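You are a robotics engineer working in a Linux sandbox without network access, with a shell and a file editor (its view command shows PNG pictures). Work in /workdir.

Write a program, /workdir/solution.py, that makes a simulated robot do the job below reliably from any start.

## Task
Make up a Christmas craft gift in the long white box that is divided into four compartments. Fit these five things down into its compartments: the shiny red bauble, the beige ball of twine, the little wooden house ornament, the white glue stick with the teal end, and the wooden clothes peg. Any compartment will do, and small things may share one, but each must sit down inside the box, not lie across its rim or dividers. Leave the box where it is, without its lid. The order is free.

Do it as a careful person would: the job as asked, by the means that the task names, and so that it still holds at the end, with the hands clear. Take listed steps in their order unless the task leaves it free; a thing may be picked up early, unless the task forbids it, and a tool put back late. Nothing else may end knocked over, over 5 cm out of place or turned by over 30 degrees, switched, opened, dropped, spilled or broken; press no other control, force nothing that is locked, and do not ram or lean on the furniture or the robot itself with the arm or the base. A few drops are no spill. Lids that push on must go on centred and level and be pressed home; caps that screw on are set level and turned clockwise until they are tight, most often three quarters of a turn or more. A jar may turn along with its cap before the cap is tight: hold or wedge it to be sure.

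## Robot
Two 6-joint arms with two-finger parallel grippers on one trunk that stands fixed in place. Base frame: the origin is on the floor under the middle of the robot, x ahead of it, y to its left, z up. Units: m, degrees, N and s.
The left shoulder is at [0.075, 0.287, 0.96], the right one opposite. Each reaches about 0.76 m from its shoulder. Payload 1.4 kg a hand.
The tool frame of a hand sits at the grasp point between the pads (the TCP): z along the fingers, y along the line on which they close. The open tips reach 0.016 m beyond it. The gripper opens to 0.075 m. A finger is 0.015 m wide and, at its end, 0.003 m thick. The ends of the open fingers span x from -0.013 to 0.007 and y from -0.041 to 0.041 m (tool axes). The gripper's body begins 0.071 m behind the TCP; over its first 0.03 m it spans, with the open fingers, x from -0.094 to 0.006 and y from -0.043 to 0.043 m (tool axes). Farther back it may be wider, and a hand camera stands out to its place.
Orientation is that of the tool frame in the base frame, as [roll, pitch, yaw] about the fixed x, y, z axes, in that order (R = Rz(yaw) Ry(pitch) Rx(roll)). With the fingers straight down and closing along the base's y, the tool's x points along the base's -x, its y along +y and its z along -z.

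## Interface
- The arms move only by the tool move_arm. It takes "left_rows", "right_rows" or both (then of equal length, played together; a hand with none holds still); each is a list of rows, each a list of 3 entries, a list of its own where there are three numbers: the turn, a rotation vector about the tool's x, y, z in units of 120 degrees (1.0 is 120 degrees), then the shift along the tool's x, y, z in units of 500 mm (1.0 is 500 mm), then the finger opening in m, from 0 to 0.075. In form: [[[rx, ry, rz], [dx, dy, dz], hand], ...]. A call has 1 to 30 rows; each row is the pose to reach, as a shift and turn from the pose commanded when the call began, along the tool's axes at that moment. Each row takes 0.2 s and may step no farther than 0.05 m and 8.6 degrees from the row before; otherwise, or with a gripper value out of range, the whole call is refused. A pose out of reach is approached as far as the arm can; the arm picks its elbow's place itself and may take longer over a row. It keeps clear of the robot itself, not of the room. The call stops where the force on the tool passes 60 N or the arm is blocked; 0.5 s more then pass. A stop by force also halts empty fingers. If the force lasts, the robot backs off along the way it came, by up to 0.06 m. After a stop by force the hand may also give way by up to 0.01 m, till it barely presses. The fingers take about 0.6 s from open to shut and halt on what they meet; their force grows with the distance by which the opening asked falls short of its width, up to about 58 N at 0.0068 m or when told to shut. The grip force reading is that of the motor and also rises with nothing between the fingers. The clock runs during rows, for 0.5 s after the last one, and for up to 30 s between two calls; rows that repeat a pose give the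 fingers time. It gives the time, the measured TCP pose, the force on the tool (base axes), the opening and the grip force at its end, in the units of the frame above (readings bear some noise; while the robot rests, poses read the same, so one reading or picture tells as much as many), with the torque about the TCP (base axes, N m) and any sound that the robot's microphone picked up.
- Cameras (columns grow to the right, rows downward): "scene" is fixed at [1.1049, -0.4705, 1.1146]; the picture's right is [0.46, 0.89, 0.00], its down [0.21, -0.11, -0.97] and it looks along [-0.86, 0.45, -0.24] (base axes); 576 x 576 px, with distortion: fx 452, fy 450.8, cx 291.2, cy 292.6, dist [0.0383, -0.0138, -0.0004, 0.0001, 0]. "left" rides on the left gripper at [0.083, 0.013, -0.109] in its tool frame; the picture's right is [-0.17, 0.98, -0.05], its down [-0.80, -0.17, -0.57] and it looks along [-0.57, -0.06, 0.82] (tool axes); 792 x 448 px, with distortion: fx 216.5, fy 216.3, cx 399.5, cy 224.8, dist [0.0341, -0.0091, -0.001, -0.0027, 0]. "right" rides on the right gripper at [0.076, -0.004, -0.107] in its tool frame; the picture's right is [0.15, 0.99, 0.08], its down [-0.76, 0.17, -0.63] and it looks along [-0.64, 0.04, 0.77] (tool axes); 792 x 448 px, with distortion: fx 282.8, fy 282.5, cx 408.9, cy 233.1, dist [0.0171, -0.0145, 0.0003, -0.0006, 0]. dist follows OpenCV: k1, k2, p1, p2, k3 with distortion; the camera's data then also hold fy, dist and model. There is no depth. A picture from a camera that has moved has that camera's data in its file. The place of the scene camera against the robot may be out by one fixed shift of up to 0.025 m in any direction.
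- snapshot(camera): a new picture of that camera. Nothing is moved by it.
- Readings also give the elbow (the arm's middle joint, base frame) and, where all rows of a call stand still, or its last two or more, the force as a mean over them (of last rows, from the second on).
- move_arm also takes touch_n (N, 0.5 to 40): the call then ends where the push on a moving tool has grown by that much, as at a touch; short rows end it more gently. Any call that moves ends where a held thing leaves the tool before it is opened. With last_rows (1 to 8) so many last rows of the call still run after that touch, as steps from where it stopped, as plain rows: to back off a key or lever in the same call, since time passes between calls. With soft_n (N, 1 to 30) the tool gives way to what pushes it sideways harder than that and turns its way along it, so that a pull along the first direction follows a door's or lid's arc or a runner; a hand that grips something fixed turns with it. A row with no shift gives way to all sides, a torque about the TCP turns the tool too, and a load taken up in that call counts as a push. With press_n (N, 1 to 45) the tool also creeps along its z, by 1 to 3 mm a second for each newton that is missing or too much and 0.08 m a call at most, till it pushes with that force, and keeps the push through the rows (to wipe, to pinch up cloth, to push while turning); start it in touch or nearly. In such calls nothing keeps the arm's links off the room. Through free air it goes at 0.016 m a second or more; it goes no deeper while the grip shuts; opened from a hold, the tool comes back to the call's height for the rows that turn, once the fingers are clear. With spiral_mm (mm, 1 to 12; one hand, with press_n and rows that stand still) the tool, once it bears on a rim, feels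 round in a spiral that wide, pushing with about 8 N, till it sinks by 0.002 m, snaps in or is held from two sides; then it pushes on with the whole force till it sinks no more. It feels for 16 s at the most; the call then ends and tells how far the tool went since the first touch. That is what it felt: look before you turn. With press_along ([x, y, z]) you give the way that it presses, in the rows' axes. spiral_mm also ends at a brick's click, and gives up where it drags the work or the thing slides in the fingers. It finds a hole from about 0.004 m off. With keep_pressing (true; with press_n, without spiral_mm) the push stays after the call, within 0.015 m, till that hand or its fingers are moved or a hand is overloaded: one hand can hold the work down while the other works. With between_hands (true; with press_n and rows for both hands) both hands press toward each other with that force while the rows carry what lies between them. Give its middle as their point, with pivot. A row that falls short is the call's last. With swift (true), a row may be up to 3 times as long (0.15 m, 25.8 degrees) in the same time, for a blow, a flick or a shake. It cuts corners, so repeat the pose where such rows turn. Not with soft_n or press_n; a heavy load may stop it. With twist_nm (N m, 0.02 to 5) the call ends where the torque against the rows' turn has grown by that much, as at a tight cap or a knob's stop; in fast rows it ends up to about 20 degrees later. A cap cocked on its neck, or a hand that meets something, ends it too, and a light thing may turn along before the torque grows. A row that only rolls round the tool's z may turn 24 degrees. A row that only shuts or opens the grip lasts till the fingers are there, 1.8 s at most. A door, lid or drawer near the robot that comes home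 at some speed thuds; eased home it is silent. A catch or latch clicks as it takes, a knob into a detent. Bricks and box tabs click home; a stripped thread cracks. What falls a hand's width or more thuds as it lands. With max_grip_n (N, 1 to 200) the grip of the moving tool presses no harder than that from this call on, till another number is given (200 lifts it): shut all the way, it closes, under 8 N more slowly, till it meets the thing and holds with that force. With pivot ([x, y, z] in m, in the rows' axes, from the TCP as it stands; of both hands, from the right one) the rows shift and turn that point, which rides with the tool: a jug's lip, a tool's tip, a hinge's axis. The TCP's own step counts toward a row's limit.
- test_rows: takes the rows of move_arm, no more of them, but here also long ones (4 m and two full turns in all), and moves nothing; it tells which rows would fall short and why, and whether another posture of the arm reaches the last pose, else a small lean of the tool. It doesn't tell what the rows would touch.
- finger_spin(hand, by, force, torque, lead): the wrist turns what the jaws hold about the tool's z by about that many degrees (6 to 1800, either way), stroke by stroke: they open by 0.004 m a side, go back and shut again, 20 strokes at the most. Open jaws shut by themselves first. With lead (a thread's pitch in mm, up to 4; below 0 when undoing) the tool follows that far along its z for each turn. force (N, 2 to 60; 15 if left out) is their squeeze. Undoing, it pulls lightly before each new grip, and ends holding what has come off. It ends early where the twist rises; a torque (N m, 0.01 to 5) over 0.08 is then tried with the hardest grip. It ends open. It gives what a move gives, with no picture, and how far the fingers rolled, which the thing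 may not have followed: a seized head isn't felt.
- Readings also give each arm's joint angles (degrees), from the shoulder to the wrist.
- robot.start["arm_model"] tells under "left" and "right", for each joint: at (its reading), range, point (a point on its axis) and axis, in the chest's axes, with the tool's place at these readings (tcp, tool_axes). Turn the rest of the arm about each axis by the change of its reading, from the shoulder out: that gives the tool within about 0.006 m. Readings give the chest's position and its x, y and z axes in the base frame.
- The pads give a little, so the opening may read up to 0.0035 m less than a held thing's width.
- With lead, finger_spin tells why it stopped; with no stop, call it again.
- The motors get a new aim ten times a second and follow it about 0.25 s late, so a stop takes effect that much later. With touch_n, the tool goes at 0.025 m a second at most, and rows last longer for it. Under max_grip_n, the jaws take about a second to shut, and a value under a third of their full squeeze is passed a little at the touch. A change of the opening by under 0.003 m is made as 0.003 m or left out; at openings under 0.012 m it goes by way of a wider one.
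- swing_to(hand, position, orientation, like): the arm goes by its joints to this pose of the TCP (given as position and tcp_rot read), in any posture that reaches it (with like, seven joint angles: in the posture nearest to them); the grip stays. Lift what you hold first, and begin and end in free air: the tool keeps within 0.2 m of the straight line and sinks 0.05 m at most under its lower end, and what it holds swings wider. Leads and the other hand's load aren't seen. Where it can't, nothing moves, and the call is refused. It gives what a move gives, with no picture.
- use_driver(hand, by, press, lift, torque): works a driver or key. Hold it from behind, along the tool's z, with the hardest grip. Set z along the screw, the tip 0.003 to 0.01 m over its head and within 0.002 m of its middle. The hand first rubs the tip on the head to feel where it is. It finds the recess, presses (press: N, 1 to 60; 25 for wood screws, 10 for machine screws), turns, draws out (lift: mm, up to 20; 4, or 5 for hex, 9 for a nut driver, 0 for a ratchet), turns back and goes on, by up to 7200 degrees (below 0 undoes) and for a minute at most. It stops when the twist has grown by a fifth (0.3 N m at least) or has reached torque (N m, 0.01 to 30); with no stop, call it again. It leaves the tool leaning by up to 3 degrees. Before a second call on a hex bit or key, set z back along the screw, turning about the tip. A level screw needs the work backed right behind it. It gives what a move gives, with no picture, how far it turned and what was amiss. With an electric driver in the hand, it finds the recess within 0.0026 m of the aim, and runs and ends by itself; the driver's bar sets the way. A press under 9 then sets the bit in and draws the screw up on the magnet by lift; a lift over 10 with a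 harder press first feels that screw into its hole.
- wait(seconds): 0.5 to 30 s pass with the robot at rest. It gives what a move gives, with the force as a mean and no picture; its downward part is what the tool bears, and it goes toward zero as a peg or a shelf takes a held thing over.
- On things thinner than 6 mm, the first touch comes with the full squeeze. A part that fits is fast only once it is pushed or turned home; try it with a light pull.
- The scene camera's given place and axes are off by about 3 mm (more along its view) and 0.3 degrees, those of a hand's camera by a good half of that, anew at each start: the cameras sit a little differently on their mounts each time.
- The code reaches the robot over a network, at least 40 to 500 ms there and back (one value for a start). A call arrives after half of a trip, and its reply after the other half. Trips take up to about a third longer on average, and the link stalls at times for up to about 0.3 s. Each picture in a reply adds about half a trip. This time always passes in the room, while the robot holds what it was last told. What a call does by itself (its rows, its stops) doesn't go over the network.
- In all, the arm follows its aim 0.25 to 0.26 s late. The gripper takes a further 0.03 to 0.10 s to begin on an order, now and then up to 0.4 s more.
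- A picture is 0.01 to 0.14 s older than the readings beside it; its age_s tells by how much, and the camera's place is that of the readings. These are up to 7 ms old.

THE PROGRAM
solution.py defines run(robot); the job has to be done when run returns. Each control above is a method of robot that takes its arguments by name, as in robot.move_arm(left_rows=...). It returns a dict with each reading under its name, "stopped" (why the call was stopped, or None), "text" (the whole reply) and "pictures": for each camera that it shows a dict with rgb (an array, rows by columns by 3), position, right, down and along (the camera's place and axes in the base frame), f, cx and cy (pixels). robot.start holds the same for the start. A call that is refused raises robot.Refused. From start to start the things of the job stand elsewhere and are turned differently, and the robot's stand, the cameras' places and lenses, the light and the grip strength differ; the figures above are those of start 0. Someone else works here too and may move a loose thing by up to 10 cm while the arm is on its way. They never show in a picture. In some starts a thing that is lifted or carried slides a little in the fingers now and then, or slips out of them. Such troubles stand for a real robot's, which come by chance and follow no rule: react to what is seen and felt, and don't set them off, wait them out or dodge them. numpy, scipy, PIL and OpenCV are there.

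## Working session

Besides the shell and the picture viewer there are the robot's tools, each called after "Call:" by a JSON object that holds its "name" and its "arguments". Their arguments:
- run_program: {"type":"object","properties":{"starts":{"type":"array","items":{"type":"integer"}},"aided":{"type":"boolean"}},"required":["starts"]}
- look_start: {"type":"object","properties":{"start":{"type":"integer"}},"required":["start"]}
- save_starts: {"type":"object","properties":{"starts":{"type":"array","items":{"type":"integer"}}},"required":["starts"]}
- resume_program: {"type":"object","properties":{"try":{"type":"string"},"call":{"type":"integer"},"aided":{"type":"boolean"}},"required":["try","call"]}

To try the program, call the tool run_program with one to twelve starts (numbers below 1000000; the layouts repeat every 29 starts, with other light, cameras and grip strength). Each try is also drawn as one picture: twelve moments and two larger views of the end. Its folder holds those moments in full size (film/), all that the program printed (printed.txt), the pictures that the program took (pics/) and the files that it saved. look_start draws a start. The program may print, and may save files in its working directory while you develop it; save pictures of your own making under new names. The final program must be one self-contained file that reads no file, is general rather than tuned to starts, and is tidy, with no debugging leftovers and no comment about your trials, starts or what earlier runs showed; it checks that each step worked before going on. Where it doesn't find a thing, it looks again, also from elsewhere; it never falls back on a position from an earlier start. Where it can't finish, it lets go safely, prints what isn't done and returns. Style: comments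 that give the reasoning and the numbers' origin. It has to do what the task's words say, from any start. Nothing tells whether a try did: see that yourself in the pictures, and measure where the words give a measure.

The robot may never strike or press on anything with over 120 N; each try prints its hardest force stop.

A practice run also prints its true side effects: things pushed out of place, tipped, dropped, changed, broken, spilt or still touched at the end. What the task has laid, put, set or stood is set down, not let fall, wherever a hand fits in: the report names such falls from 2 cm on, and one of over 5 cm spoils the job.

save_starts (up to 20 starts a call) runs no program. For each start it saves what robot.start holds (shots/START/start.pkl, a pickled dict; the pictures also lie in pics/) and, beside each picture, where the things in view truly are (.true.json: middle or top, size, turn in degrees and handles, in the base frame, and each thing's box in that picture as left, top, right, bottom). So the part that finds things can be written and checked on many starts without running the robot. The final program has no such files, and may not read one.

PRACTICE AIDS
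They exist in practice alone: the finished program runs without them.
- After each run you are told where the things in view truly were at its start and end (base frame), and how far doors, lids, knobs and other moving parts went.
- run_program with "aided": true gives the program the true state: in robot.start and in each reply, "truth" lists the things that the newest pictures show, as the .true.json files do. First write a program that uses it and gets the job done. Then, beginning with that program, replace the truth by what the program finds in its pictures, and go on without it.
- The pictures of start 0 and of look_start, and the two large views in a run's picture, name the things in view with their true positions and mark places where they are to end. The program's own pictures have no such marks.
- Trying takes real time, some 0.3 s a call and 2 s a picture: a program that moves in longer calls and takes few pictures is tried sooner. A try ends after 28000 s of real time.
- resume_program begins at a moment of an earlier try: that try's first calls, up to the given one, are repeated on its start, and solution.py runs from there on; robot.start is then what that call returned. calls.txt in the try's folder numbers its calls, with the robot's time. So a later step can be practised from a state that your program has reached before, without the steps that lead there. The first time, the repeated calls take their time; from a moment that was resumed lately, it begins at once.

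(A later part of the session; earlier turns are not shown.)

```bash
cd /workdir && cat parts/50_calib.py parts/60_arm.py
```

```text
# --------------------------------------------------------------- calibration

class Calibration:
    """Where the hands, their cameras and the box truly are.

    The hands lie centimetres and degrees from where they are read, but for steady
    reasons: the joints' zeros, the links' sag, the arm's seat and the camera's mount.
    A Kalman filter learns these from every picture of the box and of the fingers.
    """

    # An arm's errors: the joints' zeros, the sag of arm and wrist, the seat's and the
    # mount's twist, and 16 slow waves over the postures for what these leave unexplained.
    # Their usual values and spreads were fitted to pictures of the box.
    WAVES = RANDOM.normal(0, 1.4, (6, 8))
    USUAL = np.r_[np.zeros(6), 0.4, 1.3, np.zeros(4), -1.1, np.zeros(103)] * DEG
    ARM_SPREAD = np.r_[np.array([0.3, 0.4, 0.4, 2.2, 1.5, 2.5, 0.3, 1.3]) * DEG,
                       np.repeat([7 * MM, 0.5 * DEG, 2.5 * MM, 0.25 * DEG], 3),
                       np.repeat([0.5 * MM, 0.04 * DEG], 48)]
    PART = {"left": np.arange(116), "right": np.arange(116, 232), "box": np.arange(232, 236)}
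    SCATTER = 0.5, 0.08  # mm and degrees that differ from picture to picture
    SURPRISE = 22  # chi-square of six numbers that chance passes once in a thousand

    def __init__(self, start):
        self.mount = {hand: inverse(read_pose(start, hand)) @ View(start["pictures"][hand]).pose
                      for hand in SIDE}
        # The box (x, y, z, heading) is somewhere ahead, on a top of a desk's height.
        self.state = np.r_[self.USUAL, self.USUAL, 0.55, 0, 0.76, 0]
        self.spread = np.diag(np.r_[self.ARM_SPREAD, self.ARM_SPREAD, 0.3, 0.3, 0.015, 3] ** 2)

    def values(self, part, state=None):
        return (self.state if state is None else state)[..., self.PART[part]]

    def box(self, state=None):
        values = self.values("box", state)
        return pose(about(2, values[..., 3]), values[..., :3])

    def errors(self, hand, joints, state=None):
        """At these readings: the joints' errors, and the poses that go before and after
        the kinematics."""
        zeros, sag, seat, _, waves = np.split(self.values(hand, state), [6, 8, 14, 20], -1)
        slopes = np.cumsum(joints[..., 1:4], -1) - [0, ELBOW_STRAIGHT, 0]
        # A link's weight bends the joints before it; the links get lighter outward.
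        load = np.zeros_like(joints)
        load[..., 1:4] = np.sin(slopes) @ [[1, 0, 0], [0.6, 0.6, 0], [0.15, 0.15, 1]]
        load[..., 4] = 0.5 * np.sin(joints[..., 4]) * np.cos(slopes[..., 2])
        phases = joints @ self.WAVES
        rest = np.einsum("...ij,...j->...i", waves.reshape(waves.shape[:-1] + (6, 16)),
                         np.concatenate([np.cos(phases), np.sin(phases)], -1))
        base = pose(place=arm_base(hand))
        return (zeros + np.repeat(sag, 3, -1) * load, base @ twist(seat) @ inverse(base),
                twist(rest))

    def tool(self, hand, joints, state=None):
        """The true tool pose at joint readings."""
        bend, before, after = self.errors(hand, joints, state)
        return before @ forward(hand, joints + bend) @ after

    def joints(self, hand, tool, rounds=3):
        """The joint readings at which the tool truly has this pose."""
        joints = backward(hand, tool)
        for _ in range(rounds):
            bend, before, after = self.errors(hand, joints)
            joints = backward(hand, inverse(before) @ tool @ inverse(after)) - bend
        return joints

    def eye(self, hand, state=None):
        """The camera's pose in the tool's frame."""
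        return self.mount[hand] @ twist(self.values(hand, state)[..., 14:20])

    def camera(self, view, state=None):
        return self.tool(view.hand, view.joints, state) @ self.eye(view.hand, state)

    def box_from(self, view):
        """The box's pose in a view's camera frame, as a function of the state."""
        return lambda state: inverse(self.camera(view, state)) @ self.box(state)

    def loosen_box(self, shift, angle):
        """Allow for the box having slid by about so many mm and degrees."""
        index = self.PART["box"]
        self.spread[index, index] += np.array([shift * MM, shift * MM, 0, angle * DEG]) ** 2

    def loosen_arm(self, hand, share):
        """Give the arm's errors, but for the camera's mount, back a share of their spread."""
        index = self.PART[hand][:14]
        self.spread[index, index] += (share * self.ARM_SPREAD[:14]) ** 2

    def linearised(self, predict, state):
        """A predicted pose, the rates of its twist by the state, and its own scatter."""
        poses = predict(state + 1e-6 * np.eye(len(state) + 1, len(state), -1))
        rates = untwist(inverse(poses[0]) @ poses[1:]).T / 1e-6
        return poses[0], rates, covariance(*self.SCATTER, inverse(poses[0]))

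    def doubt(self, predict):
        _, rates, scatter = self.linearised(predict, self.state)
        return rates @ self.spread @ rates.T + scatter

    def learn(self, predict, seen, known):
        """Take in a pose seen with the information `known`, unless it is unbelievable."""
        state = self.state
        for _ in range(4):
            expected, rates, scatter = self.linearised(predict, state)
            miss = untwist(inverse(expected) @ seen) + rates @ (state - self.state)
            doubt = rates @ self.spread @ rates.T + scatter + 2 * np.linalg.inv(known + np.eye(6))
            gain = np.linalg.solve(doubt, rates @ self.spread).T
            state = self.state + gain @ miss
        if miss @ np.linalg.solve(doubt, miss) > self.SURPRISE:
            return False
        self.state, self.spread = state, self.spread - gain @ doubt @ gain.T
        return True

    def sight_fingers(self, view):
        """Learn the camera's mount from the outline of the fingers."""
        view.pose = self.eye(view.hand)
        fingers = gripper_shape(view.gap)
        shifts = grid(*[np.arange(-9, 9.1, 0.75) * MM] * 3)
        where = pose(place=shifts[view.match(fingers, pose()[None], shifts, 1.2)[0].argmax()])
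        where, known = fit([view], fingers, where, covariance(3, 0.25, view.pose),
                           (2, 1.5, 1, 1), pose())
        return self.learn(lambda state: inverse(self.eye(view.hand, state)),
                          inverse(view.pose) @ where, known)

    def sight_box(self, view, others=()):
        """Learn from the box's outline about where it is expected. True if it is there,
        False if it is not, None if too little of it is in sight to tell."""
        view.pose, box = self.camera(view), self.box()
        if view.match(BOX, box[None], others=others)[1] < 0.2:
            return None
        doubt = 2 * self.doubt(self.box_from(view)) + covariance(np.array([1, 1, 0]), 0.2)
        best = fit_box(view, box[None], doubt, box, others)
        if best.clarity < BOX_CLEAR:
            poses = box @ twist(RANDOM.multivariate_normal(np.zeros(6), doubt / 2, 300))
            shifts = grid(*[np.arange(-3, 4) * 5 * MM] * 2, [0])
            starts = likeliest(view, poses, shifts, 4)
            best = max(best, fit_box(view, starts, doubt, box, others), key=lambda f: f.score)
        sighting = self.box_from(view), best.seen, best.known
        learnt = best.clarity > BOX_FAINT and self.learn(*sighting)
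        if not learnt and best.clarity > BOX_CLEAR and best.score > 0.2:
            # So clear a sight is right: either the box has slid or the filter is too sure.
            self.loosen_box(8, 3)
            self.loosen_arm(view.hand, 0.4)
            learnt = self.learn(*sighting)
        view.pose = self.camera(view)
        return bool(learnt)

    def find_box(self, views, others=()):
        """Search views for the box anywhere in reach; the fullest sight of it counts."""
        fits = []
        for view in views:
            view.pose = self.camera(view)
            height = self.box()[2, 3]
            middles = grid(np.arange(0.38, 0.76, 0.09), np.arange(-0.27, 0.28, 0.09),
                           height + np.array([-15, 0, 15]) * MM)
            headings = pose(about(2, np.arange(0, 180, 5) * DEG))
            poses = np.concatenate([shifted(headings, middle) for middle in middles])
            starts = likeliest(view, poses, grid(*[np.arange(-7, 8) * 6 * MM] * 2, [0]), 10)
            fits.append((fit_box(view, starts, covariance(20, 4), None, others), view))
            if fits[-1][0].score > BOX_CLEAR:
                break
        best, view = max(fits, key=lambda pair: pair[0].score)
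        if best.clarity < BOX_FAINT or best.score < BOX_FAINT / 2:
            return False
        # The box looks the same turned by half a turn: keep the nearer heading.
        flipped = (view.pose @ best.seen)[:3, 0] @ self.box()[:3, 0] < 0
        self.loosen_box(100, 45)
        half_turn = pose(about(2, np.pi * flipped))
        if not self.learn(lambda state: self.box_from(view)(state) @ half_turn,
                          best.seen, best.known):
            return False
        return any([self.sight_box(other, others) for other in views if other is not view])

    def locate_box(self, views, others):
        """Learn from views of the box: where it was last seen, or else wherever it is."""
        known = self.spread[-1, -1] < (10 * DEG) ** 2
        sights = [self.sight_box(view, others) for view in views if known]
        return sights.count(True) > sights.count(False) or self.find_box(views, others)


# ---------------------------------------------------------------------- arms

TRAVEL_HEIGHT = 115 * MM  # the house's loop, the highest thing in reach, ends at 95 mm
EMPTY_GAP = 4 * MM  # the thinnest thing, the peg, keeps the pads 7 mm apart or more


class Setback(Exception):
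    """A step did not go as planned: the hand has to come clear and look again."""


def within_reach(joints):
    """Room (radians) that a posture leaves. A nearly straight elbow follows badly, so
    it counts as ending 10 degrees early."""
    return np.minimum(joint_room(joints), joints[..., 2] - JOINT_LOW[2] - 10 * DEG)


def pointing(hand, place, tilt, heading):
    """A tool pose with the fingers down, tilted away from the arm's base (degrees)."""
    out = np.arctan2(*(place - arm_base(hand))[1::-1])
    return pose(about(2, out) @ about(1, np.pi - tilt * DEG) @ about(2, out - heading * DEG), place)


def drawn_back(tool, rise):
    """A tool pose raised along the pads' plane, so that they pass what lies between them."""
    way = UP - tool[:3, 1] * tool[2, 1]
    return shifted(tool, way * rise / way[2])


class Arm:
    """One arm, moved by true tool poses.

    `goal` is the posture last wanted, `aim` the one commanded for it and `joints` the one
    read. Friction holds each joint a little behind its aim, on the side that it came from
    (`drag`, -1 to 1). What error is left at the tool, `trim` learns and makes good.
    """

    FRICTION = np.array([0.12, 0.45, 0.35, 0.27, 0.12, 0.15]) * DEG  # the measured lag

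    def __init__(self, robot, hand, calibration):
        self.robot, self.hand, self.calibration = robot, hand, calibration
        self.note(robot.start)
        self.aim = self.goal = self.joints
        self.drag, self.trim, self.opening = np.zeros(6), np.zeros(3), WIDEST
        self.load = self.grasp = None  # the thing held, and its pose in the tool's frame

    def note(self, reply):
        self.joints = backward(self.hand, read_pose(reply, self.hand))
        self.gap = reply[self.hand + "_finger_gap"]

    def tool(self):
        return self.calibration.tool(self.hand, self.joints)

    def posture(self, tool):
        """Joints for a tool pose; if that is too far, the hand tilts outward till it reaches."""
        out = unit(np.cross(tool[:3, 3] - arm_base(self.hand), UP))
        tilted = pose(turn(np.arange(60)[:, None] * DEG * out) @ tool[:3, :3], tool[:3, 3])
        joints = self.calibration.joints(self.hand, tilted)
        joints[:, 4:] = np.clip(joints[:, 4:], JOINT_LOW[4:] + DEG, JOINT_HIGH[4:] - DEG)
        return joints[np.minimum(within_reach(joints), 0).argmax()]

    def miss(self, tool):
        """The shift and the turn that would bring the hand to its posture for a tool pose."""
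        here, there = forward(self.hand, np.array([self.joints, self.posture(tool)]))
        return (there - here)[:3, 3], turn_vector(there[:3, :3] @ here[:3, :3].T)

    def send(self, aims, **options):
        """Command a run of postures, cut into rows of 40 mm and 8 degrees at most."""
        rows = [self.aim]
        for aim in aims:
            fine = forward(self.hand, np.linspace(rows[-1], aim, 21))
            steps = untwist(inverse(fine[:-1]) @ fine[1:])
            size = np.maximum(norm(steps[:, :3]) / 0.04, norm(steps[:, 3:]) / (8 * DEG)).max()
            rows += list(np.linspace(rows[-1], aim, int(20 * size) + 2)[1:])
        for first in range(0, len(rows) - 1, 30):
            batch = np.array(rows[first:first + 31])
            poses = forward(self.hand, batch)
            options[self.hand + "_rows"] = [
                [list(step[3:] / (120 * DEG)), list(step[:3] / 0.5), float(self.opening)]
                for step in untwist(inverse(poses[0]) @ poses[1:])]
            try:
                reply = self.robot.move_arm(**options)
            except self.robot.Refused as refusal:
                raise Setback(f"a move was refused: {refusal}") from None
            self.note(reply)
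            short = reply["stopped"] or any("out of reach" in key for key in reply)
            self.aim = self.joints if short else batch[-1]  # cut short, it holds where it is
            if self.load and self.gap < EMPTY_GAP:
                raise Setback("it slipped out of the fingers")
            if reply["stopped"]:
                raise Setback(f"the {self.hand} arm stopped: {reply['stopped']}")
            if short:
                return

    def follow(self, tools):
        """Move through some tool poses without a halt."""
        aims = []
        for tool in tools:
            goal = self.posture(shifted(tool, self.trim))
            self.drag = np.clip(self.drag + (goal - self.goal) / (0.25 * DEG), -1, 1)
            self.goal = goal
            aims.append(goal + self.FRICTION * self.drag)
        self.send(aims)

    def step(self, tool):
        """Move to a nearby pose and learn from the shift that is left, which is returned.
        The soft joints press with 0.45 N a mm, so the trim's limit keeps any push light."""
        self.follow([tool])
        left = self.miss(tool)[0]
        self.trim = np.clip(self.trim + left * (0.4, 0.4, 0.7), -8 * MM, 8 * MM)
        return left

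    def line(self, goal, stride):
        """Poses on the straight way from here to a goal."""
        start = self.tool()
        way, swing = (goal - start)[:3, 3], turn_vector(goal[:3, :3] @ start[:3, :3].T)
        shares = np.linspace(0, 1, int(norm(way) / stride) + 2)[1:, None]
        return pose(turn(shares * swing) @ start[:3, :3], start[:3, 3] + shares * way)

    def lift(self, goal):
        self.follow(self.line(goal, 10 * MM))

    def lower(self, goal, stride=11 * MM):
        """Go down to a pose step by step, or as far as the hand gets; it then eases off."""
        tools = self.line(goal, stride)
        for k, tool in enumerate(tools, 1):
            trim, slack = self.trim, stride / (2 if k < len(tools) else 8)
            if not any(self.step(tool)[2] > -slack for _ in range(3)):
                self.trim = trim
                self.follow([self.tool()])
                return

    def above(self, tool, height):
        """This pose, raised as far as hand and load need to clear a height over the table."""
        for _ in range(3):
            reached = self.calibration.tool(self.hand, self.posture(tool))
            balls = gripper_at(reached, self.gap)
            if self.load:
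                balls = np.vstack([balls, balls_at(reached @ self.grasp, self.load.balls)])
            lack = self.calibration.box()[2, 3] + height - (balls[:, 2] - balls[:, 3]).min()
            tool = shifted(tool, max(lack, 0) * UP)
        return tool

    def rise(self):
        """Go straight up till hand and load are over everything."""
        high = self.above(self.tool(), TRAVEL_HEIGHT)
        if self.miss(high)[0][2] > 8 * MM:
            self.lift(high)

    def travel(self, goal):
        """Go over everything to a goal, or to the place above it."""
        self.rise()
        end = self.posture(self.above(goal, TRAVEL_HEIGHT))
        path = self.calibration.tool(self.hand, np.linspace(self.joints, end, 6)[1:])
        self.follow([self.above(tool, TRAVEL_HEIGHT) for tool in path])

    def reach(self, tool):
        """Go to a pose just over the things. True if the hand was nearly there."""
        shift, swing = self.miss(tool)
        if norm(shift[:2]) > 25 * MM or norm(swing) > 12 * DEG:
            self.travel(tool)
        self.lower(tool, 22 * MM)
        for _ in range(3):
            if norm(self.miss(tool)[0][:2]) > 1.2 * MM:
                self.step(tool)
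        if norm(self.miss(tool)[0]) > 10 * MM:
            raise Setback("something is in the hand's way")
        return norm(shift[:2]) < 10 * MM and abs(shift[2]) < 25 * MM and norm(swing) < 8 * DEG

    def grip(self, opening, **options):
        self.opening = np.clip(opening, 0, WIDEST)
        self.send([self.aim] * 3, **options)

    def look(self):
        """A picture from this hand, with the posture at which it was taken."""
        view = View(self.robot.snapshot(camera=self.hand)["pictures"][self.hand], self.hand,
                    gap=self.gap)
        view.joints = backward(self.hand, view.pose @ inverse(self.calibration.mount[self.hand]))
        return view
```

```bash
cd /workdir && cat parts/70_plan.py
```

```text
# ------------------------------------------------------------------ planning
# The fingers flare to 10 cm, the compartments are 6.5 cm wide and the far ones lie at
# the end of the arms' reach. So grip and resting place are chosen together, by a random
# search for the least risk. Room is reckoned with balls, as rows of (x, y, z, radius).

PICK_PLAY, RELEASE_PLAY = 20 * MM, 6 * MM  # opening beyond a thing's width
GENTLE_FALL = 15 * MM  # from 2 cm on a thing counts as let fall


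def past_corner(a, b):
    """Signed distance from the quarter plane in which a and b are both negative."""
    return np.where(np.minimum(a, b) > 0, np.sqrt(a * a + b * b), np.maximum(a, b))


def slot_sides(slot):
    """Where compartment 0 to 3 begins and ends along the box."""
    low = np.where(slot > 0, (slot - 2) * DIVIDER_PITCH + DIVIDER / 2, WALL - BOX_X)
    high = np.where(slot < 3, (slot - 1) * DIVIDER_PITCH - DIVIDER / 2, BOX_X - WALL)
    return np.float32(low * MM), np.float32(high * MM)


def slot_at(place):
    """The compartment at a place in the box's frame; None beside the box."""
    if abs(place[0]) < BOX_X * MM and abs(place[1]) < BOX_Y * MM:
        return np.clip(np.floor(place[0] / (DIVIDER_PITCH * MM)) + 2, 0, 3)
    return None


def box_room(balls, slot=None):
    """Clearance of balls (box frame) that come down beside the box or into a compartment."""
    x, y, z, radius = np.moveaxis(balls, -1, 0)
    z = z - 2 * MM  # a finger's edge dips between two of its balls
    over_rim = z - BOX_TOP * MM
    beside = past_corner(abs(x) - BOX_X * MM, abs(y) - BOX_Y * MM)
    room = past_corner(beside, over_rim)
    if slot is not None:
        low, high = slot_sides(np.asarray(slot)[..., None])
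        within = np.minimum(past_corner(-beside - WALL * MM, over_rim),
                            past_corner(np.minimum(x - low, high - x), z - DIVIDER_TOP * MM))
        # Only the hand's large parts may hang outside: a wall could pass between small balls.
        room = np.where(radius > 14 * MM, np.maximum(within, room), within)
    return (room - radius).min(-1)


def ball_room(coming, lying):
    """Clearance of balls (..., n, 4) that come from above to balls (m, 4) that lie there."""
    room = np.full(coming.shape[:-1], np.float32(0.1))
    if len(lying):
        outside = np.maximum((lying[:, :3] - lying[:, 3:]).min(0) - UP - coming[..., :3],
                             coming[..., :3] - (lying[:, :3] + lying[:, 3:]).max(0))
        near = outside.max(-1) < coming[..., 3] + 15 * MM
        x, y, z, radius = coming[near].T.copy()
        room[near] = np.min([np.sqrt((x - a) ** 2 + (y - b) ** 2 + np.maximum(z - c, 0) ** 2) - r
                             for a, b, c, r in np.float32(lying)], 0) - radius
    return room.min(-1)


def risk(room):
    """1 at a touch, falling off with 2.5 mm, which is about how exactly the hand moves."""
    depth = -np.asarray(room, float) / (2.5 * MM)
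    return np.where(depth < 0, np.exp(np.minimum(depth, 0)), (1 + depth) ** 2)


def reach_risk(calibration, hand, tool):
    """Risk of a tool pose, and of the last 15 mm down to it; a degree counts as 1 mm."""
    room = np.minimum(*[within_reach(calibration.joints(hand, shifted(tool, rise * UP), 1))
                        for rise in (0, 0.015)])
    joints = backward(hand, tool)
    too_far = norm((forward(hand, joints) - tool)[..., :3, 3])
    # Past 50 degrees of tilt the forearm comes down among the things on the table.
    flat = np.maximum(np.arccos(-0.999 * tool[..., 2, 2]) - 50 * DEG, 0) / (15 * DEG)
    return risk(room / DEG * MM - too_far) + flat ** 2 + 0.5 * (1 + tool[..., 2, 2])


Way = namedtuple("Way", "risk side slot genes opening pick grasp spot lying coming")


def among(ways, index):
    return Way(*[field[index] for field in ways])


class Planner:
    """The ways to take one thing from where it lies and set it into the box.

    A way has the fingers' opening and the tool's pose at the pick, the thing's pose in
    the tool's frame (`grasp`) and in the box's at the release (`spot`), and the balls of
    the thing (`lying`) and of thing and gripper (`coming`) there. It is made from 16
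    genes between -1 and 1: eight for the grip and eight for the spot.
    """

    def __init__(self, calibration, thing, where, around):
        self.calibration, self.thing, self.where = calibration, thing, where
        self.around = around  # the balls of each other thing, in the box's frame
        self.reserved = []  # those of the things and grippers that are still to come
        self.held = None  # once gripped: the grasp, and the gap between the pads

    def grips(self, hand, genes):
        """For genes of grips: risk, opening, tool pose, grasp and the width held."""
        thing, rotation = self.thing, self.where[:3, :3]
        heading, cant, lean, slide, climb, bite, skew, tip = genes.T
        across = (about(2, np.pi * heading) @ about(0, 45 * DEG * cant))[:, :, 1] @ rotation
        if len(thing.flats):
            across = thing.flats[(across @ thing.flats.T).argmax(1)]
        spans = across @ thing.body.corners.T
        width, middle = np.ptp(spans, axis=1), (spans.max(1) + spans.min(1)) / 2
        point = np.c_[slide, 0 * slide, np.maximum(climb, 0) * abs(across[:, 1])] * thing.slide
        point += across * (middle - (point * across).sum(1))[:, None]
        y = across @ rotation.T
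        x = unit(np.cross(UP + 1e-6, y))
        upright = pose(np.stack([x, y, np.cross(x, y)], -1), apply(self.where, point))
        bite = thing.bite + (3 + 7 * bite) * MM
        # The pad's middle line runs back from the tip by 0.3 mm for each mm up.
        leaning = (pose(about(1, -(10 + 65 * lean) * DEG))
                   @ pose(place=np.c_[MM + 0.3 * bite, 0 * bite, bite - 16 * MM]))
        grasp = inverse(upright @ leaning) @ self.where
        # The hand may come askew: the light thing then turns square to the pads as they shut.
        tool = upright @ pose(about(2, 30 * DEG * skew ** 3) @ about(0, 30 * DEG * tip ** 3)) @ leaning
        needed = 2 * abs(apply(inverse(tool) @ self.where, thing.shape.corners)[..., 1]).max(1)
        opening = np.minimum(needed + PICK_PLAY, WIDEST)

        to_box = inverse(self.calibration.box())
        gripper = gripper_at(to_box @ tool, opening)
        risks = (reach_risk(self.calibration, hand, tool) + risk(bite - thing.bite + 4 * MM)
                 + risk(2 * (gripper[..., 2] - gripper[..., 3]).min(1) + 4 * MM)
                 + risk(box_room(gripper, slot_at((to_box @ self.where)[:3, 3])))
                 + sum(risk(ball_room(gripper, balls) - 3 * MM) for balls in self.around)
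                 + 0.05 * slide ** 2 + (point[:, 2] / (30 * MM)) ** 2 + 0.3 * y[:, 2] ** 2
                 + 2 * skew ** 4 + 6 * tip ** 4)
        if len(thing.loop):
            x, y, z, radius = np.moveaxis(balls_at(grasp, thing.loop), -1, 0)
            # Distance from a shut finger: from its tip, its front, its slanting back, its pad.
            off = np.max([z - 16 * MM, x - 7 * MM, 0.62 * z - 0.79 * x - 16.5 * MM,
                          width[:, None] / 2 - abs(y)], 0)
            risks += risk((np.minimum(off, z + 66 * MM) - radius).min(1) + 2 * MM)
        return risks, opening, tool, grasp, width

    def ways(self, hand, genes):
        thing, box = self.thing, self.calibration.box()
        if self.held:
            grasp, width = (np.repeat([value], len(genes), 0) for value in self.held)
            risks, opening, pick = 0, width, self.where @ inverse(grasp)
        else:
            risks, opening, pick, grasp, width = self.grips(hand, genes[:, :8])
        sway, (heading, drop, slot, along, across) = genes[:, 8:11], genes[:, 11:].T
        slot = np.floor(1.999 * slot + 2)
        spot = pose(about(2, np.pi * heading) @ self.where[:3, :3] @ turn(sway * thing.sway))
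        balls = balls_at(spot, thing.balls)
        least = (balls[..., :3] - balls[..., 3:]).min(1).T
        most = (balls[..., :3] + balls[..., 3:]).max(1).T
        inner = (BOX_Y - WALL) * MM
        for k, share, (low, high) in (0, along, slot_sides(slot)), (1, across, (-inner, inner)):
            spot[:, k, 3] = ((1 - share) * (low - least[k]) + (1 + share) * (high - most[k])) / 2
        spot[:, 2, 3] = FLOOR * MM - least[2] + (drop + 1) ** 2 * 9 * MM
        rest = FLOOR * MM - (thing.body.corners @ self.where[2, :3]).min()
        fall = np.maximum(spot[:, 2, 3] - rest, 0)
        place = spot @ inverse(grasp)
        lying, gripper = balls_at(spot, thing.balls), gripper_at(place, width + RELEASE_PLAY)
        coming = np.concatenate([lying, gripper], 1)
        # A finger that grazes a wall only nudges the box; a thing on its top edge is stuck.
        risks = (risks + reach_risk(self.calibration, hand, box @ place)
                 + risk(box_room(lying, slot) + MM) + risk(box_room(gripper, slot) + 2.5 * MM)
                 + risk((gripper[..., 2] - gripper[..., 3]).min(1) + 3 * MM)
                 + sum(risk(ball_room(coming, balls)) for balls in self.around)
                 + sum(risk(ball_room(lying * [1, 1, -1, 1], balls * [1, 1, -1, 1]))
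                       for balls in self.reserved)
                 + 0.3 * fall / GENTLE_FALL + (fall / GENTLE_FALL) ** 3 + 0.05 * (sway ** 2).sum(1))
        if thing is BAUBLE:  # its loop has to end under the dividers' tops, too
            risks += risk(DIVIDER_TOP * MM + fall - lying[:, 1:, 2].max(1))
        return Way(risks, np.full(len(genes), SIDE[hand]), slot, genes, opening, pick, grasp, spot,
                   lying, coming)

    def search(self, hand, seeds=np.zeros((0, 16)), slot=None, rounds=30):
        """The least risky way for each of 15 parts of each compartment (or of one), best
        first. Keeping them all lets things make room for each other."""
        genes = np.vstack([seeds, RANDOM.uniform(-1, 1, (1500, 16))])
        kept, kept_risks = np.zeros((0, 16)), np.zeros(0)
        for scale in np.geomspace(0.4, 0.08, rounds):
            if slot is not None:
                genes[:, 13] = (slot - 1.5) / 2
            risks = np.r_[kept_risks, self.ways(hand, genes).risk]
            genes, risks = np.vstack([kept, genes])[risks.argsort()], np.sort(risks)
            parts = np.floor((0.9995 * genes[:, 13:] + 1) / 2 * [4, 3, 5]) @ [15, 5, 1]
            first = np.sort(np.unique(parts, return_index=True)[1])
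            kept, kept_risks = genes[first], risks[first]
            odds = 1 / (kept_risks + 1)
            genes = kept[RANDOM.choice(len(kept), 500, p=odds / odds.sum())]
            genes += (RANDOM.normal(0, scale, genes.shape) * RANDOM.exponential(1, (500, 1))
                      * (RANDOM.random(genes.shape) < 0.3))
            genes[:, [0, 11]] = wrap(np.pi * genes[:, [0, 11]]) / np.pi
            genes = np.clip(genes, -1, 1)
        return self.ways(hand, kept)

    def revise(self, hand, way):
        """A way brought up to date; if it has grown riskier, the best one in its compartment."""
        same = among(self.ways(hand, way.genes[None]), 0)
        if same.risk < way.risk + 0.3:
            return same
        return among(self.search(hand, way.genes[None], way.slot), 0)


def arrange(options):
    """One way for each thing, in their order, so that together they risk least."""
    beam = [(0.0, [])]
    for ways in options:
        longer = []
        for total, chosen in beam:
            risks = total + ways.risk + sum(risk(ball_room(ways.coming, way.lying))
                                            + 0.1 * (ways.slot == way.slot) for way in chosen)
            longer += [(risks[k], chosen + [among(ways, k)]) for k in np.argsort(risks)[:25]]
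        longer.sort(key=lambda entry: entry[0])
        # No more than four alike in their compartments, or these would crowd out the rest.
        beam, counts = [], Counter()
        for total, chosen in longer:
            slots = tuple(way.slot for way in chosen)
            counts[slots] += 1
            if counts[slots] <= (4 if len(chosen) > 1 else 15) and len(beam) < 120:
                beam.append((total, chosen))
    return beam[0]
```

```bash
cd /workdir && cat parts/80_job.py; cat dev/trace.py; cat dev/build.sh; cat dev/seg.sh
```

```text
# --------------------------------------------------------------------- scene

TABLE = np.array([(0.25, -0.6), (0.8, 0.6)])  # the part of it that the arms can reach
# True sights have a likeness of 0.65 to 1.3, false ones mostly under 0.5.
SURE, LIKELY = 0.75, 0.5


class Scene:
    """What the pictures have shown: each thing's pose, with the box's pose at that time."""

    def __init__(self, calibration):
        self.calibration, self.places = calibration, {}

    def note(self, thing, where):
        self.places[thing] = where, self.calibration.box()

    def where(self, thing):
        """What lies in the box has gone along with it. What lies on the table only follows
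        the box's height, by which the table's is known."""
        (where, then), now = self.places[thing], self.calibration.box()
        if slot_at((inverse(then) @ where)[:3, 3]) is None:
            return shifted(where, (now - then)[2, 3] * UP)
        return now @ inverse(then) @ where

    def in_box(self, thing):
        return inverse(self.calibration.box()) @ self.where(thing)

    def bodies(self, but=None):
        return [(thing.body, self.where(thing)) for thing in self.places if thing is not but]

    def around(self, thing):
        return [balls_at(self.in_box(other), other.balls) for other in self.places
                if other is not thing]

    def seated(self, thing):
        """Whether a thing is down in a compartment: it reaches the lower half of it, and its
        body ends within 1 cm of the rim (the twine and the house are nearly as tall)."""
        if thing not in self.places or slot_at(self.in_box(thing)[:3, 3]) is None:
            return False
        heights = apply(self.in_box(thing), thing.body.corners)[:, 2] / MM
        return heights.min() < DIVIDER_TOP / 2 and heights.max() < BOX_TOP + 10

    def look(self, arm, fingers=False):
        """Take a picture and learn from it how the hand holds its load."""
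        view = arm.look()
        if fingers:
            self.calibration.sight_fingers(view)
        view.pose = self.calibration.eye(arm.hand)
        view.blank(gripper_shape(view.gap), pose())
        if arm.load:
            arm.grasp = in_hand(view, arm.load, arm.grasp)
            view.blank(arm.load.body, arm.grasp)
        return view

    def watch(self, arm):
        """A picture, and whether it shows the box where it should be (None: it cannot tell)."""
        view = self.look(arm)
        return view, self.calibration.sight_box(view, self.bodies(arm.load))

    def candidates(self, thing, views, reach, others):
        """Batches of rough poses with their odds. The usual come first: where it was, and
        the usual way up on the table or the box's floor. A thing that has fallen may also
        lie on another face, or across the dividers or the rim."""
        box = self.calibration.box()
        corners = TABLE if reach is None else self.where(thing)[:2, 3] + [[-reach], [reach]]
        middles = cells(*corners)
        beside = (abs(apply(inverse(box), middles)[:, :2]) - (BOX_X * MM, BOX_Y * MM)).max(1)
        for level in FLOOR, DIVIDER_TOP, BOX_TOP:
            def ground(place):
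                inside = slot_at(apply(inverse(box), place[None])[0]) is not None
                return box[2, 3] + inside * level * MM

            for k, rests in enumerate(thing.rests):
                poses = search(views, thing, middles[(beside < CELL / 2) | (level == FLOOR)],
                               rests, ground, others)
                if thing in self.places:
                    last = self.where(thing)
                    rest = rests[np.einsum("nij,ij->n", rests[:, :3, :3], last[:3, :3]).argmax()]
                    poses.append(shifted(rest, [*last[:2, 3], ground(last[:3, 3])]))
                yield (0.85 if k or level != FLOOR else 1), poses

    def find(self, thing, views, reach=None, least=LIKELY):
        """Search views for a thing, within `reach` of its last place or on the whole table.
        Returns its likeness, and notes its place if that is enough."""
        for view in views:
            view.pose = self.calibration.camera(view)
        others = [(BOX, self.calibration.box())] + self.bodies(thing)
        best, found = 0, None
        for odds, poses in self.candidates(thing, views, reach, others):
            for where in poses:
                where = refined(views, thing, where, others)
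                score = odds * likeness(views, thing, where, others)
                if score > best:
                    best, found = score, where
            if best > SURE:
                break
        if best > least:
            before = self.where(thing) if thing in self.places else None
            self.note(thing, with_loop(views, found, others, before) if thing is BAUBLE else found)
        return best


# ----------------------------------------------------------------------- job

# For the left hand (the right one mirrors them): x, y, z, tilt, heading. From 25 cm over
# the table the three lookouts cover this arm's half of it.
PARKED = 0.25, 0.48, 1.02, 0, 0
LOOKOUTS = np.array([(0.33, 0.25, 1.02, 0, -10), (0.46, 0.24, 1.0, 5, -15), (0.39, 0.07, 1.0, 0, 0)])
# For what they miss: lookouts farther out, and then nearer in and from the side.
ELSEWHERE = np.array([[(0.42, 0.42, 1.0, 10, 10), (0.54, 0.22, 0.98, 20, 0), (0.46, 0.03, 0.98, 15, -40)],
                      [(0.28, 0.42, 0.98, 0, 30), (0.3, 0.12, 0.98, 0, -60), (0.44, 0.16, 0.98, 5, -70)]])
GRIP_FORCE = 20  # N; ample for things of under 100 g
TRIES = 6  # for each thing
AWKWARD, HOPELESS = 10, 60  # risks that stand for an overlap of about 5 and 17 mm


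def station(arm, x, y, z, tilt, heading):
    side = SIDE[arm.hand]
    return pointing(arm.hand, np.array([x, side * y, z]), tilt, side * heading)


class Job:
    def __init__(self, robot):
        self.calibration = Calibration(robot.start)
        self.scene = Scene(self.calibration)
        self.arms = {side: Arm(robot, hand, self.calibration) for hand, side in SIDE.items()}
        self.seeds, self.tries = {}, Counter()

    def park(self, but=None):
        for arm in self.arms.values():
            if arm is not but and norm(arm.miss(station(arm, *PARKED))[0]) > 0.04:
                arm.travel(station(arm, *PARKED))

    def overlook(self, arm, lookouts):
        """Pictures from one arm's lookouts, and whether the box was found in them."""
        self.park(but=arm)
        views = []
        for lookout in lookouts:
            arm.travel(station(arm, *lookout))
            views.insert(0, self.scene.look(arm, fingers=not arm.load))
        return views, self.calibration.locate_box(views, self.scene.bodies(arm.load))

    def survey(self, things):
        """Search the whole table for the box and these things; look from elsewhere for
        those that remain in doubt."""
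        for lookouts in LOOKOUTS, *ELSEWHERE:
            views, found = zip(*[self.overlook(arm, lookouts) for arm in self.arms.values()])
            if any(found):
                things = [thing for thing in things if self.scene.find(thing, sum(views, [])) < SURE]
            if not things:
                return

    def plan(self, things):
        """The planner and way for the next of the things, leaving room for the others."""
        choices = []
        for thing in things:
            planner = Planner(self.calibration, thing, self.scene.where(thing),
                              self.scene.around(thing))
            ways = []
            for hand in SIDE:
                ways.append(planner.search(hand, self.seeds.get((thing, hand), np.zeros((0, 16)))))
                self.seeds[thing, hand] = ways[-1].genes
            choices.append((planner, Way(*map(np.concatenate, zip(*ways)))))
        # What is awkward to get at waits till its neighbours are out of the way.
        choices.sort(key=lambda choice: max(choice[1].risk.min(), AWKWARD))
        planners, options = zip(*choices)
        first, *later = arrange(options)[1]
        planners[0].reserved = [way.coming for way in later]
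        return planners[0], first

    def take(self, arm, planner, way):
        """Close in on a thing, looking at each stage, and grip it."""
        thing, views = planner.thing, []
        arm.opening = WIDEST
        arm.travel(way.pick @ pose(place=(0, 0, -0.14)))
        for _ in range(5):
            views.append(self.scene.watch(arm)[0])
            # The newest picture has to show it by itself; all of them together place it best.
            if any(self.scene.find(thing, some, 20 * MM) < LIKELY for some in (views[-1:], views)):
                raise Setback("it is not where it was")
            planner.where = self.scene.where(thing)
            way = planner.revise(arm.hand, way)
            arm.opening = way.opening
            top = apply(planner.where, thing.shape.corners)[:, 2].max()
            if arm.reach(drawn_back(way.pick, top + 30 * MM - way.pick[2, 3])) and len(views) > 1:
                break
        arm.lower(way.pick)
        if norm(arm.miss(way.pick)[0]) > 5 * MM:
            raise Setback("the fingers did not get down beside it")
        arm.grip(0, max_grip_n=GRIP_FORCE)
        width = np.ptp(apply(way.grasp, thing.body.corners)[:, 1])
        if not -8 * MM < arm.gap - width < 5 * MM:  # the pads give by up to 3.5 mm
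            arm.grip(way.opening)
            raise Setback("the fingers did not shut on it as they should")
        arm.load, arm.grasp = thing, way.grasp
        self.scene.look(arm)
        return way

    def line_up(self, arm, planner, way):
        """Hold the load just over its compartment, and correct by what the camera shows of
        both till nothing is left to correct. Returns the way and the pose to let go at."""
        for looks in range(6):
            place = self.calibration.box() @ way.spot @ inverse(arm.grasp)
            if arm.reach(arm.above(place, (BOX_TOP + 12) * MM)) and looks:
                return way, place
            lost = self.scene.watch(arm)[1] is False
            if lost and not self.overlook(arm, LOOKOUTS)[1]:
                raise Setback("the box is not where it was")
            planner.held, planner.around = (arm.grasp, arm.gap), self.scene.around(arm.load)
            way = planner.revise(arm.hand, way)
            if way.risk > HOPELESS:
                raise Setback("it does not fit in as it is held")
        raise Setback("it could not be lined up with its compartment")

    def set_down(self, arm, planner, way):
        """Lower the load into its compartment, and let go only once it is down."""
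        for _ in range(3):
            way, place = self.line_up(arm, planner, way)
            arm.lower(place)
            where = arm.tool() @ arm.grasp
            lowest = apply(inverse(self.calibration.box()) @ where, arm.load.body.corners)[:, 2].min()
            self.calibration.loosen_box(3, 1)  # a graze on the way down shifts the light box
            if lowest < FLOOR * MM + GENTLE_FALL or norm(arm.miss(place)[0]) < 4 * MM:
                self.scene.note(arm.load, where)
                self.let_go(arm)
                return
            arm.rise()
        raise Setback("it did not go down into its compartment")

    def let_go(self, arm):
        """Open just enough to be free of the load, and draw the fingers out."""
        if arm.load:
            arm.load = None
            arm.grip(arm.gap + RELEASE_PLAY + 2 * MM)  # the pads spring back by 2 mm
        arm.lift(drawn_back(arm.tool(), 45 * MM))
        arm.rise()

    def come_clear(self, arm):
        """After a setback: put what is still held back where it came from, and rise."""
        if arm.load and arm.gap > EMPTY_GAP:
            with suppress(Setback):
                back = self.scene.where(arm.load) @ inverse(arm.grasp)
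                arm.reach(arm.above(back, 30 * MM))
                arm.lower(back)
        if arm.load:
            self.scene.note(arm.load, arm.tool() @ arm.grasp)
        self.let_go(arm)

    def look_for(self, arm, thing):
        """Find a thing at or near its last place, looking from up to three sides."""
        place, views = self.scene.where(thing)[:3, 3], []
        place = np.r_[place[:2], self.calibration.box()[2, 3] + 20 * MM]
        out = np.arctan2(*(place - arm_base(arm.hand))[1::-1]) / DEG
        arm.opening = WIDEST
        for heading in 0, -50, 50:
            arm.travel(pointing(arm.hand, place, 0, out + heading) @ pose(place=(0, 0, -0.16)))
            views.append(self.scene.watch(arm)[0])
            if self.scene.find(thing, views[-1:], CELL, SURE) > SURE:
                return True
        # Someone may have moved it by 10 cm, or it has rolled.
        return self.scene.find(thing, views, 4 * CELL) > LIKELY

    def attempt(self, things):
        """Try to put the next of the things in, and see where it is afterwards."""
        planner, way = self.plan(things)
        thing, arm = planner.thing, self.arms[way.side]
        self.tries[thing] += 1
        self.park(but=arm)
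        try:
            if way.risk > HOPELESS:
                raise Setback("there is no safe way to take it and put it in")
            self.set_down(arm, planner, self.take(arm, planner, way))
        except Setback as setback:
            print(f"The {thing.name}: {setback}.")
            self.come_clear(arm)
        if not self.look_for(arm, thing):
            # What was let go at a compartment's floor may just be hidden by its walls.
            if not self.scene.seated(thing):
                del self.scene.places[thing]
            self.survey([thing])

    def undone(self):
        return [thing for thing in THINGS if not self.scene.seated(thing)]

    def do(self):
        self.survey(self.undone()[::-1])  # the large things first, as they hide others
        while things := [thing for thing in self.undone()
                         if thing in self.scene.places and self.tries[thing] < TRIES]:
            self.attempt(things)
        self.park()


def run(robot):
    job = Job(robot)
    for _ in range(3):
        try:
            for arm in job.arms.values():
                if arm.load:
                    job.come_clear(arm)
            job.do()
            break
        except Setback as setback:
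            print(f"Starting afresh: {setback}.")
    for thing in job.undone():
        print(f"Not done: the {thing.name} is not in the box.")
    if not job.undone():
        print("All five things sit in the box's compartments.")
# ---- development tracing (not part of the final program)
import builtins,pickle,time,traceback
np.set_printoptions(precision=1,suppress=True,linewidth=220)
_LOG=open('log.txt','w',buffering=1);_REC=[];_S={'n':0,'pic':0,'t':0,'truth':{}}
def _log(*a): builtins.print(f"[{_S['n']} {_S['t']:.0f}s]",*a,file=_LOG)
def print(*a): _log('PRINT',*a);builtins.print(*a)
_LONG={'box':'divided bauble box',TWINE:'ball of twine',HOUSE:'wooden house ornament',BAUBLE:'boxed bauble',GLUE:'glue stick',PEG:'clothes peg'}
def _a(T): return f'tilt{np.arccos(-T[2,2]*.9999)/DEG:3.0f} cant{np.arcsin(T[2,1])/DEG:4.0f} lean{np.arctan2(-T[2,0],-T[2,2])/DEG:4.0f}'
def _p(T): return f"{T[:3,3]/MM} rpy{Rotation.from_matrix(T[:3,:3]).as_euler('xyz',degrees=True).round()}"
def _w(w): return f"{'LR'[int(w.side<0)]}{w.slot:.0f} risk {w.risk:.1f} pick {_a(w.pick)} sk{(30*w.genes[6:8]**3).round()} grasp {w.grasp[:3,3]/MM} place {_a(w.spot@inverse(w.grasp))} spot {_p(w.spot)} room {box_room(w.lying,w.slot)/MM:.0f} {box_room(w.coming[len(w.lying):],w.slot)/MM:.0f}"
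class _Robot:
    def __init__(s,r): s.r=r;s.start=r.start;s.Refused=r.Refused;_REC.append(r.start);_S['truth'].update({t['name']:t for t in r.start.get('truth',[])})
    def move_arm(s,**k):
        o=s.r.move_arm(**k);_S['n']+=1;_S['t']=o['t'];_S['last']=o;_REC.append({a:b for a,b in o.items() if a not in('truth',) and (a!='text' or o['stopped'])})
        odd={a:b for a,b in o.items() if b and a not in('t','text','truth','pictures') and not a.startswith(('left_','right_','chest')) and 'allow a turn' not in a}
        if odd:_log('ODD',odd)
        return o
    def snapshot(s,**k):
        o=s.r.snapshot(**k);_S['n']+=1;_S['pic']+=1;_REC.append(o);_S['truth'].update({t['name']:t for t in o.get('truth',[])});return o
def _wrap(owner,name,after):
    f=getattr(owner,name) if owner else globals()[name]
    def g(*a,**k):
        t=time.process_time();r=f(*a,**k);_S['dt']=time.process_time()-t;after(r,*a,**k);return r
    setattr(owner,name,g) if owner else globals().__setitem__(name,g)
def _draw(view,items,name):
    im=cv2.resize(view.rgb[...,::-1],None,fx=1.5,fy=1.5,interpolation=cv2.INTER_CUBIC)
    for sh,T,col in items:
        _,P,px,st=view.outline(sh,T[None])
        for p,s,z in zip(px,st,P[:,2]):
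            a=((p-s*.25+.5)*1.5-.5)*16;b=((p+s*.25+.5)*1.5-.5)*16
            if z>.02 and abs(a).max()<1e6: cv2.line(im,tuple(int(x) for x in a),tuple(int(x) for x in b),col,1,cv2.LINE_AA,4)
    cv2.imwrite(name,im)
def _follow(r,s,postures,**k):
    B=inverse(s.calibration.box());T=s.tool();G=postures[-1]
    _log('   mv',s.hand[0],'at',(B@T)[:3,3]/MM,'err',(B@T-B@G)[:3,3]/MM,'F',_S['last'][s.hand+'_ft_force'],f'gap {s.gap/MM:.1f}','trim',s.trim/MM,f'j3 {s.joints[2]/DEG:.0f}')
def _look(v,s):
    v.n=_S['n'];_log(f'  pic {v.n}',s.hand,_a(s.tool()))
def _sight(r,s,v,others=()):
    m=np.ravel(v.match(BOX,s.box()[None],others=others))
    _log(f'  box in pic {v.n}',r,f'{m[0]/(m[1]+.01):.2f} seen {m[1]:.2f}',s.state[-4:-1]/MM,round(s.state[-1]/DEG,1));_draw(v,[(BOX,s.box(),(255,0,0))]+[(a,b,(0,255,255)) for a,b in others],f'b{v.n:03d}.jpg')
def _find(r,s,th,views,*a,**k):
    _log(f' find {th.name} {[v.n for v in views]} {a} -> {r:.2f}',_p(s.in_box(th)) if th in s.places else None,f"{_S['dt']:.0f}s")
    if th in s.places and len(views)<5:
        for v in views:_draw(v,[(th.shape,s.where(th),(0,255,0))],f'f{v.n:03d}.jpg')
def _inhand(r,v,th,g):
    m=np.ravel(v.match(th.body,r[None],blur=.8))
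    _log(f'  in hand pic {v.n} {m[0]/(m[1]+.1)/th.outline:.2f} seen {m[1]:.2f} moved',(r-g)[:3,3]/MM,turn_vector(r[:3,:3]@g[:3,:3].T)/DEG);_draw(v,[(th.shape,g,(0,0,255)),(th.shape,r,(0,255,0))],f'h{v.n:03d}.jpg')
_wrap(Arm,'follow',_follow);_wrap(Arm,'look',_look);_wrap(Calibration,'sight_box',_sight);_wrap(Scene,'find',_find);_wrap(None,'in_hand',_inhand)
_wrap(Arm,'lower',lambda r,s,g,*a:_log('  lower',a,'miss',s.miss(g)[0]/MM))
_wrap(Arm,'grip',lambda r,s,o,**k:_log(f'  grip {o/MM:.1f} gap {s.gap/MM:.1f}',_S['last'][s.hand+'_grip_force'],'at',(inverse(s.calibration.box())@s.tool())[:3,3]/MM))
_wrap(Planner,'revise',lambda r,s,h,w,**k:_log(' revise',f"{_S['dt']:.0f}s",_w(r)))
_wrap(None,'arrange',lambda r,o:[_log(f'PLAN {r[0]:.1f}',_w(w)) for w in r[1]])
_wrap(Calibration,'find_box',lambda r,s,*a:_log(' find_box',r,f"{_S['dt']:.0f}s"))
_run=run
def run(robot):
    t=time.time()
    try:_run(_Robot(robot))
    except Exception: print(traceback.format_exc())
    finally:
        _log(f'END real {time.time()-t:.0f}s cpu {time.process_time():.0f}s pics',_S['pic']);pickle.dump(_REC,open('rec.pkl','wb'))
#!/bin/bash
# dev/build.sh [extra files]: solution.py = parts + extras
cd /workdir; cat parts/*.py "$@" > solution.py; python -m py_compile solution.py && wc -l solution.py
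#!/bin/bash
# dev/seg.sh run from to : log lines by call number
awk -v a=$2 -v b=$3 '{n=substr($1,2)+0; if(n>=a&&n<=b) print}' /workdir/runs/$1/log.txt | sed 's/  */ /g; s/\[ /[/g; s/\. / /g; s/\.\]/]/g' | cut -c1-${4:-200}
```

```bash
cd /workdir && ls runs | tail -12 && cat dev/mont.py && cat dev/replay.py && cat dev/smoke.py
```

```text
010_start1
010_start2
010_start3
010_start4
011_start1
011_start11
011_start2
011_start3
011_start4
011_start5
011_start6
011_start7
import sys,cv2,numpy as np
def mont(files,out,cols,scale=1.0,labels=None):
    ims=[cv2.imread(f) if isinstance(f,str) else f for f in files]
    h=max(i.shape[0] for i in ims); w=max(i.shape[1] for i in ims)
    rows=(len(ims)+cols-1)//cols
    M=np.zeros((rows*h,cols*w,3),np.uint8)
    for k,i in enumerate(ims):
        r,c=divmod(k,cols)
        if i.ndim==2: i=cv2.cvtColor(i,cv2.COLOR_GRAY2BGR)
        M[r*h:r*h+i.shape[0],c*w:c*w+i.shape[1]]=i
        if labels: cv2.putText(M,str(labels[k]),(c*w+4,r*h+16),0,0.55,(0,255,255),1)
    if scale!=1: M=cv2.resize(M,None,fx=scale,fy=scale,interpolation=cv2.INTER_AREA if scale<1 else cv2.INTER_CUBIC)
    cv2.imwrite(out,M)
if __name__=='__main__':
    mont(sys.argv[4:],sys.argv[1],int(sys.argv[2]),float(sys.argv[3]),[f.split('/')[-3][-8:]+' '+f.split('/')[-1] if f.count('/')>1 else f for f in sys.argv[4:]])
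from lib import *
class Done(Exception): pass
class Fake:
    def __init__(s,run): s.rec=pickle.load(open(glob.glob(f'/workdir/runs/{run}/rec.pkl')[-1],'rb'));s.start=s.rec[0];s.n=0
    def move_arm(s,**k): s.n+=1;return s.rec[s.n]
    def snapshot(s,**k): s.n+=1;return s.rec[s.n]
def views(run,upto=10**9):
    """calibrated views of a run: dict call->view, and the calibration"""
    R=Fake(run);cal=Calibration(R.start);sc=Scene(cal);A={h:Arm(R,h,cal) for h in SIDE};V={};own=[]
    for n,r in enumerate(R.rec[1:upto+1],1):
        if 'left_position' in r:
            for a in A.values(): a.note(r)
            continue
        h=list(r['pictures'])[0];R.n=n-1;v=sc.look(A[h],fingers=len(V)<6);v.n=n;V[n]=v;v.truth={t['name']:t for t in r.get('truth',[])}
        if len(V)<=6:
            own.append(v)
            if len(own)==3: cal.find_box(own[::-1]);own=[]
        else: cal.sight_box(v)
        if len(V)==6:
            for w in V.values(): w.pose=cal.camera(w);w.box=cal.box()
        v.box=cal.box()
    return V,cal,R
def true_in(v,name,R):
    t={**{t['name']:t for t in R.start['truth']},**v.truth};B=boxpose(t[LONG['box']])
    if B[:3,0]@v.box[:3,0]<0: B=B@pose(about(2,np.pi))
    return v.box@inverse(B)@tpose2(t[LONG[name]],name,B[2,3])
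# runs solution.py against an echo robot whose pictures are the nearest recorded ones
import os; os.environ["OMP_NUM_THREADS"]=os.environ["OPENBLAS_NUM_THREADS"]="1"
import sys,pickle
rec=pickle.load(open(f'/workdir/runs/{sys.argv[1]}/rec.pkl','rb'));LIM=int(sys.argv[2]);os.makedirs('/tmp/smoke',exist_ok=True);os.chdir('/tmp/smoke')
exec(open('/workdir/solution.py').read())
class Echo:
    class Refused(Exception):pass
    start=rec[0];n=0;P={h:read_pose(rec[0],h) for h in SIDE};G={h:.075 for h in SIDE};pics=[r for r in rec[1:] if 'left_position' not in r];k=0
    def move_arm(s,**k):
        h='left' if 'left_rows' in k else 'right';a,b,g=k[h+'_rows'][-1];s.P[h]=s.P[h]@twist(np.r_[np.array(b)*.5,np.array(a)*120*DEG]);s.G[h]=max(g,.012)
        return {'t':0,'stopped':None,h+'_position':list(s.P[h][:3,3]),h+'_tcp_rot':Rotation.from_matrix(s.P[h][:3,:3]).as_euler('xyz',degrees=True).tolist(),h+'_finger_gap':s.G[h],h+'_ft_force':0,h+'_grip_force':0}
    def snapshot(s,camera):
        s.n+=1
        if s.n>LIM: raise KeyError('end')
        return min([r for r in s.pics if camera in r['pictures']],key=lambda r:norm(r['pictures'][camera]['position']-apply(s.P[camera],np.array([[.08,0,-.108]]))[0]))
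run(Echo())
```

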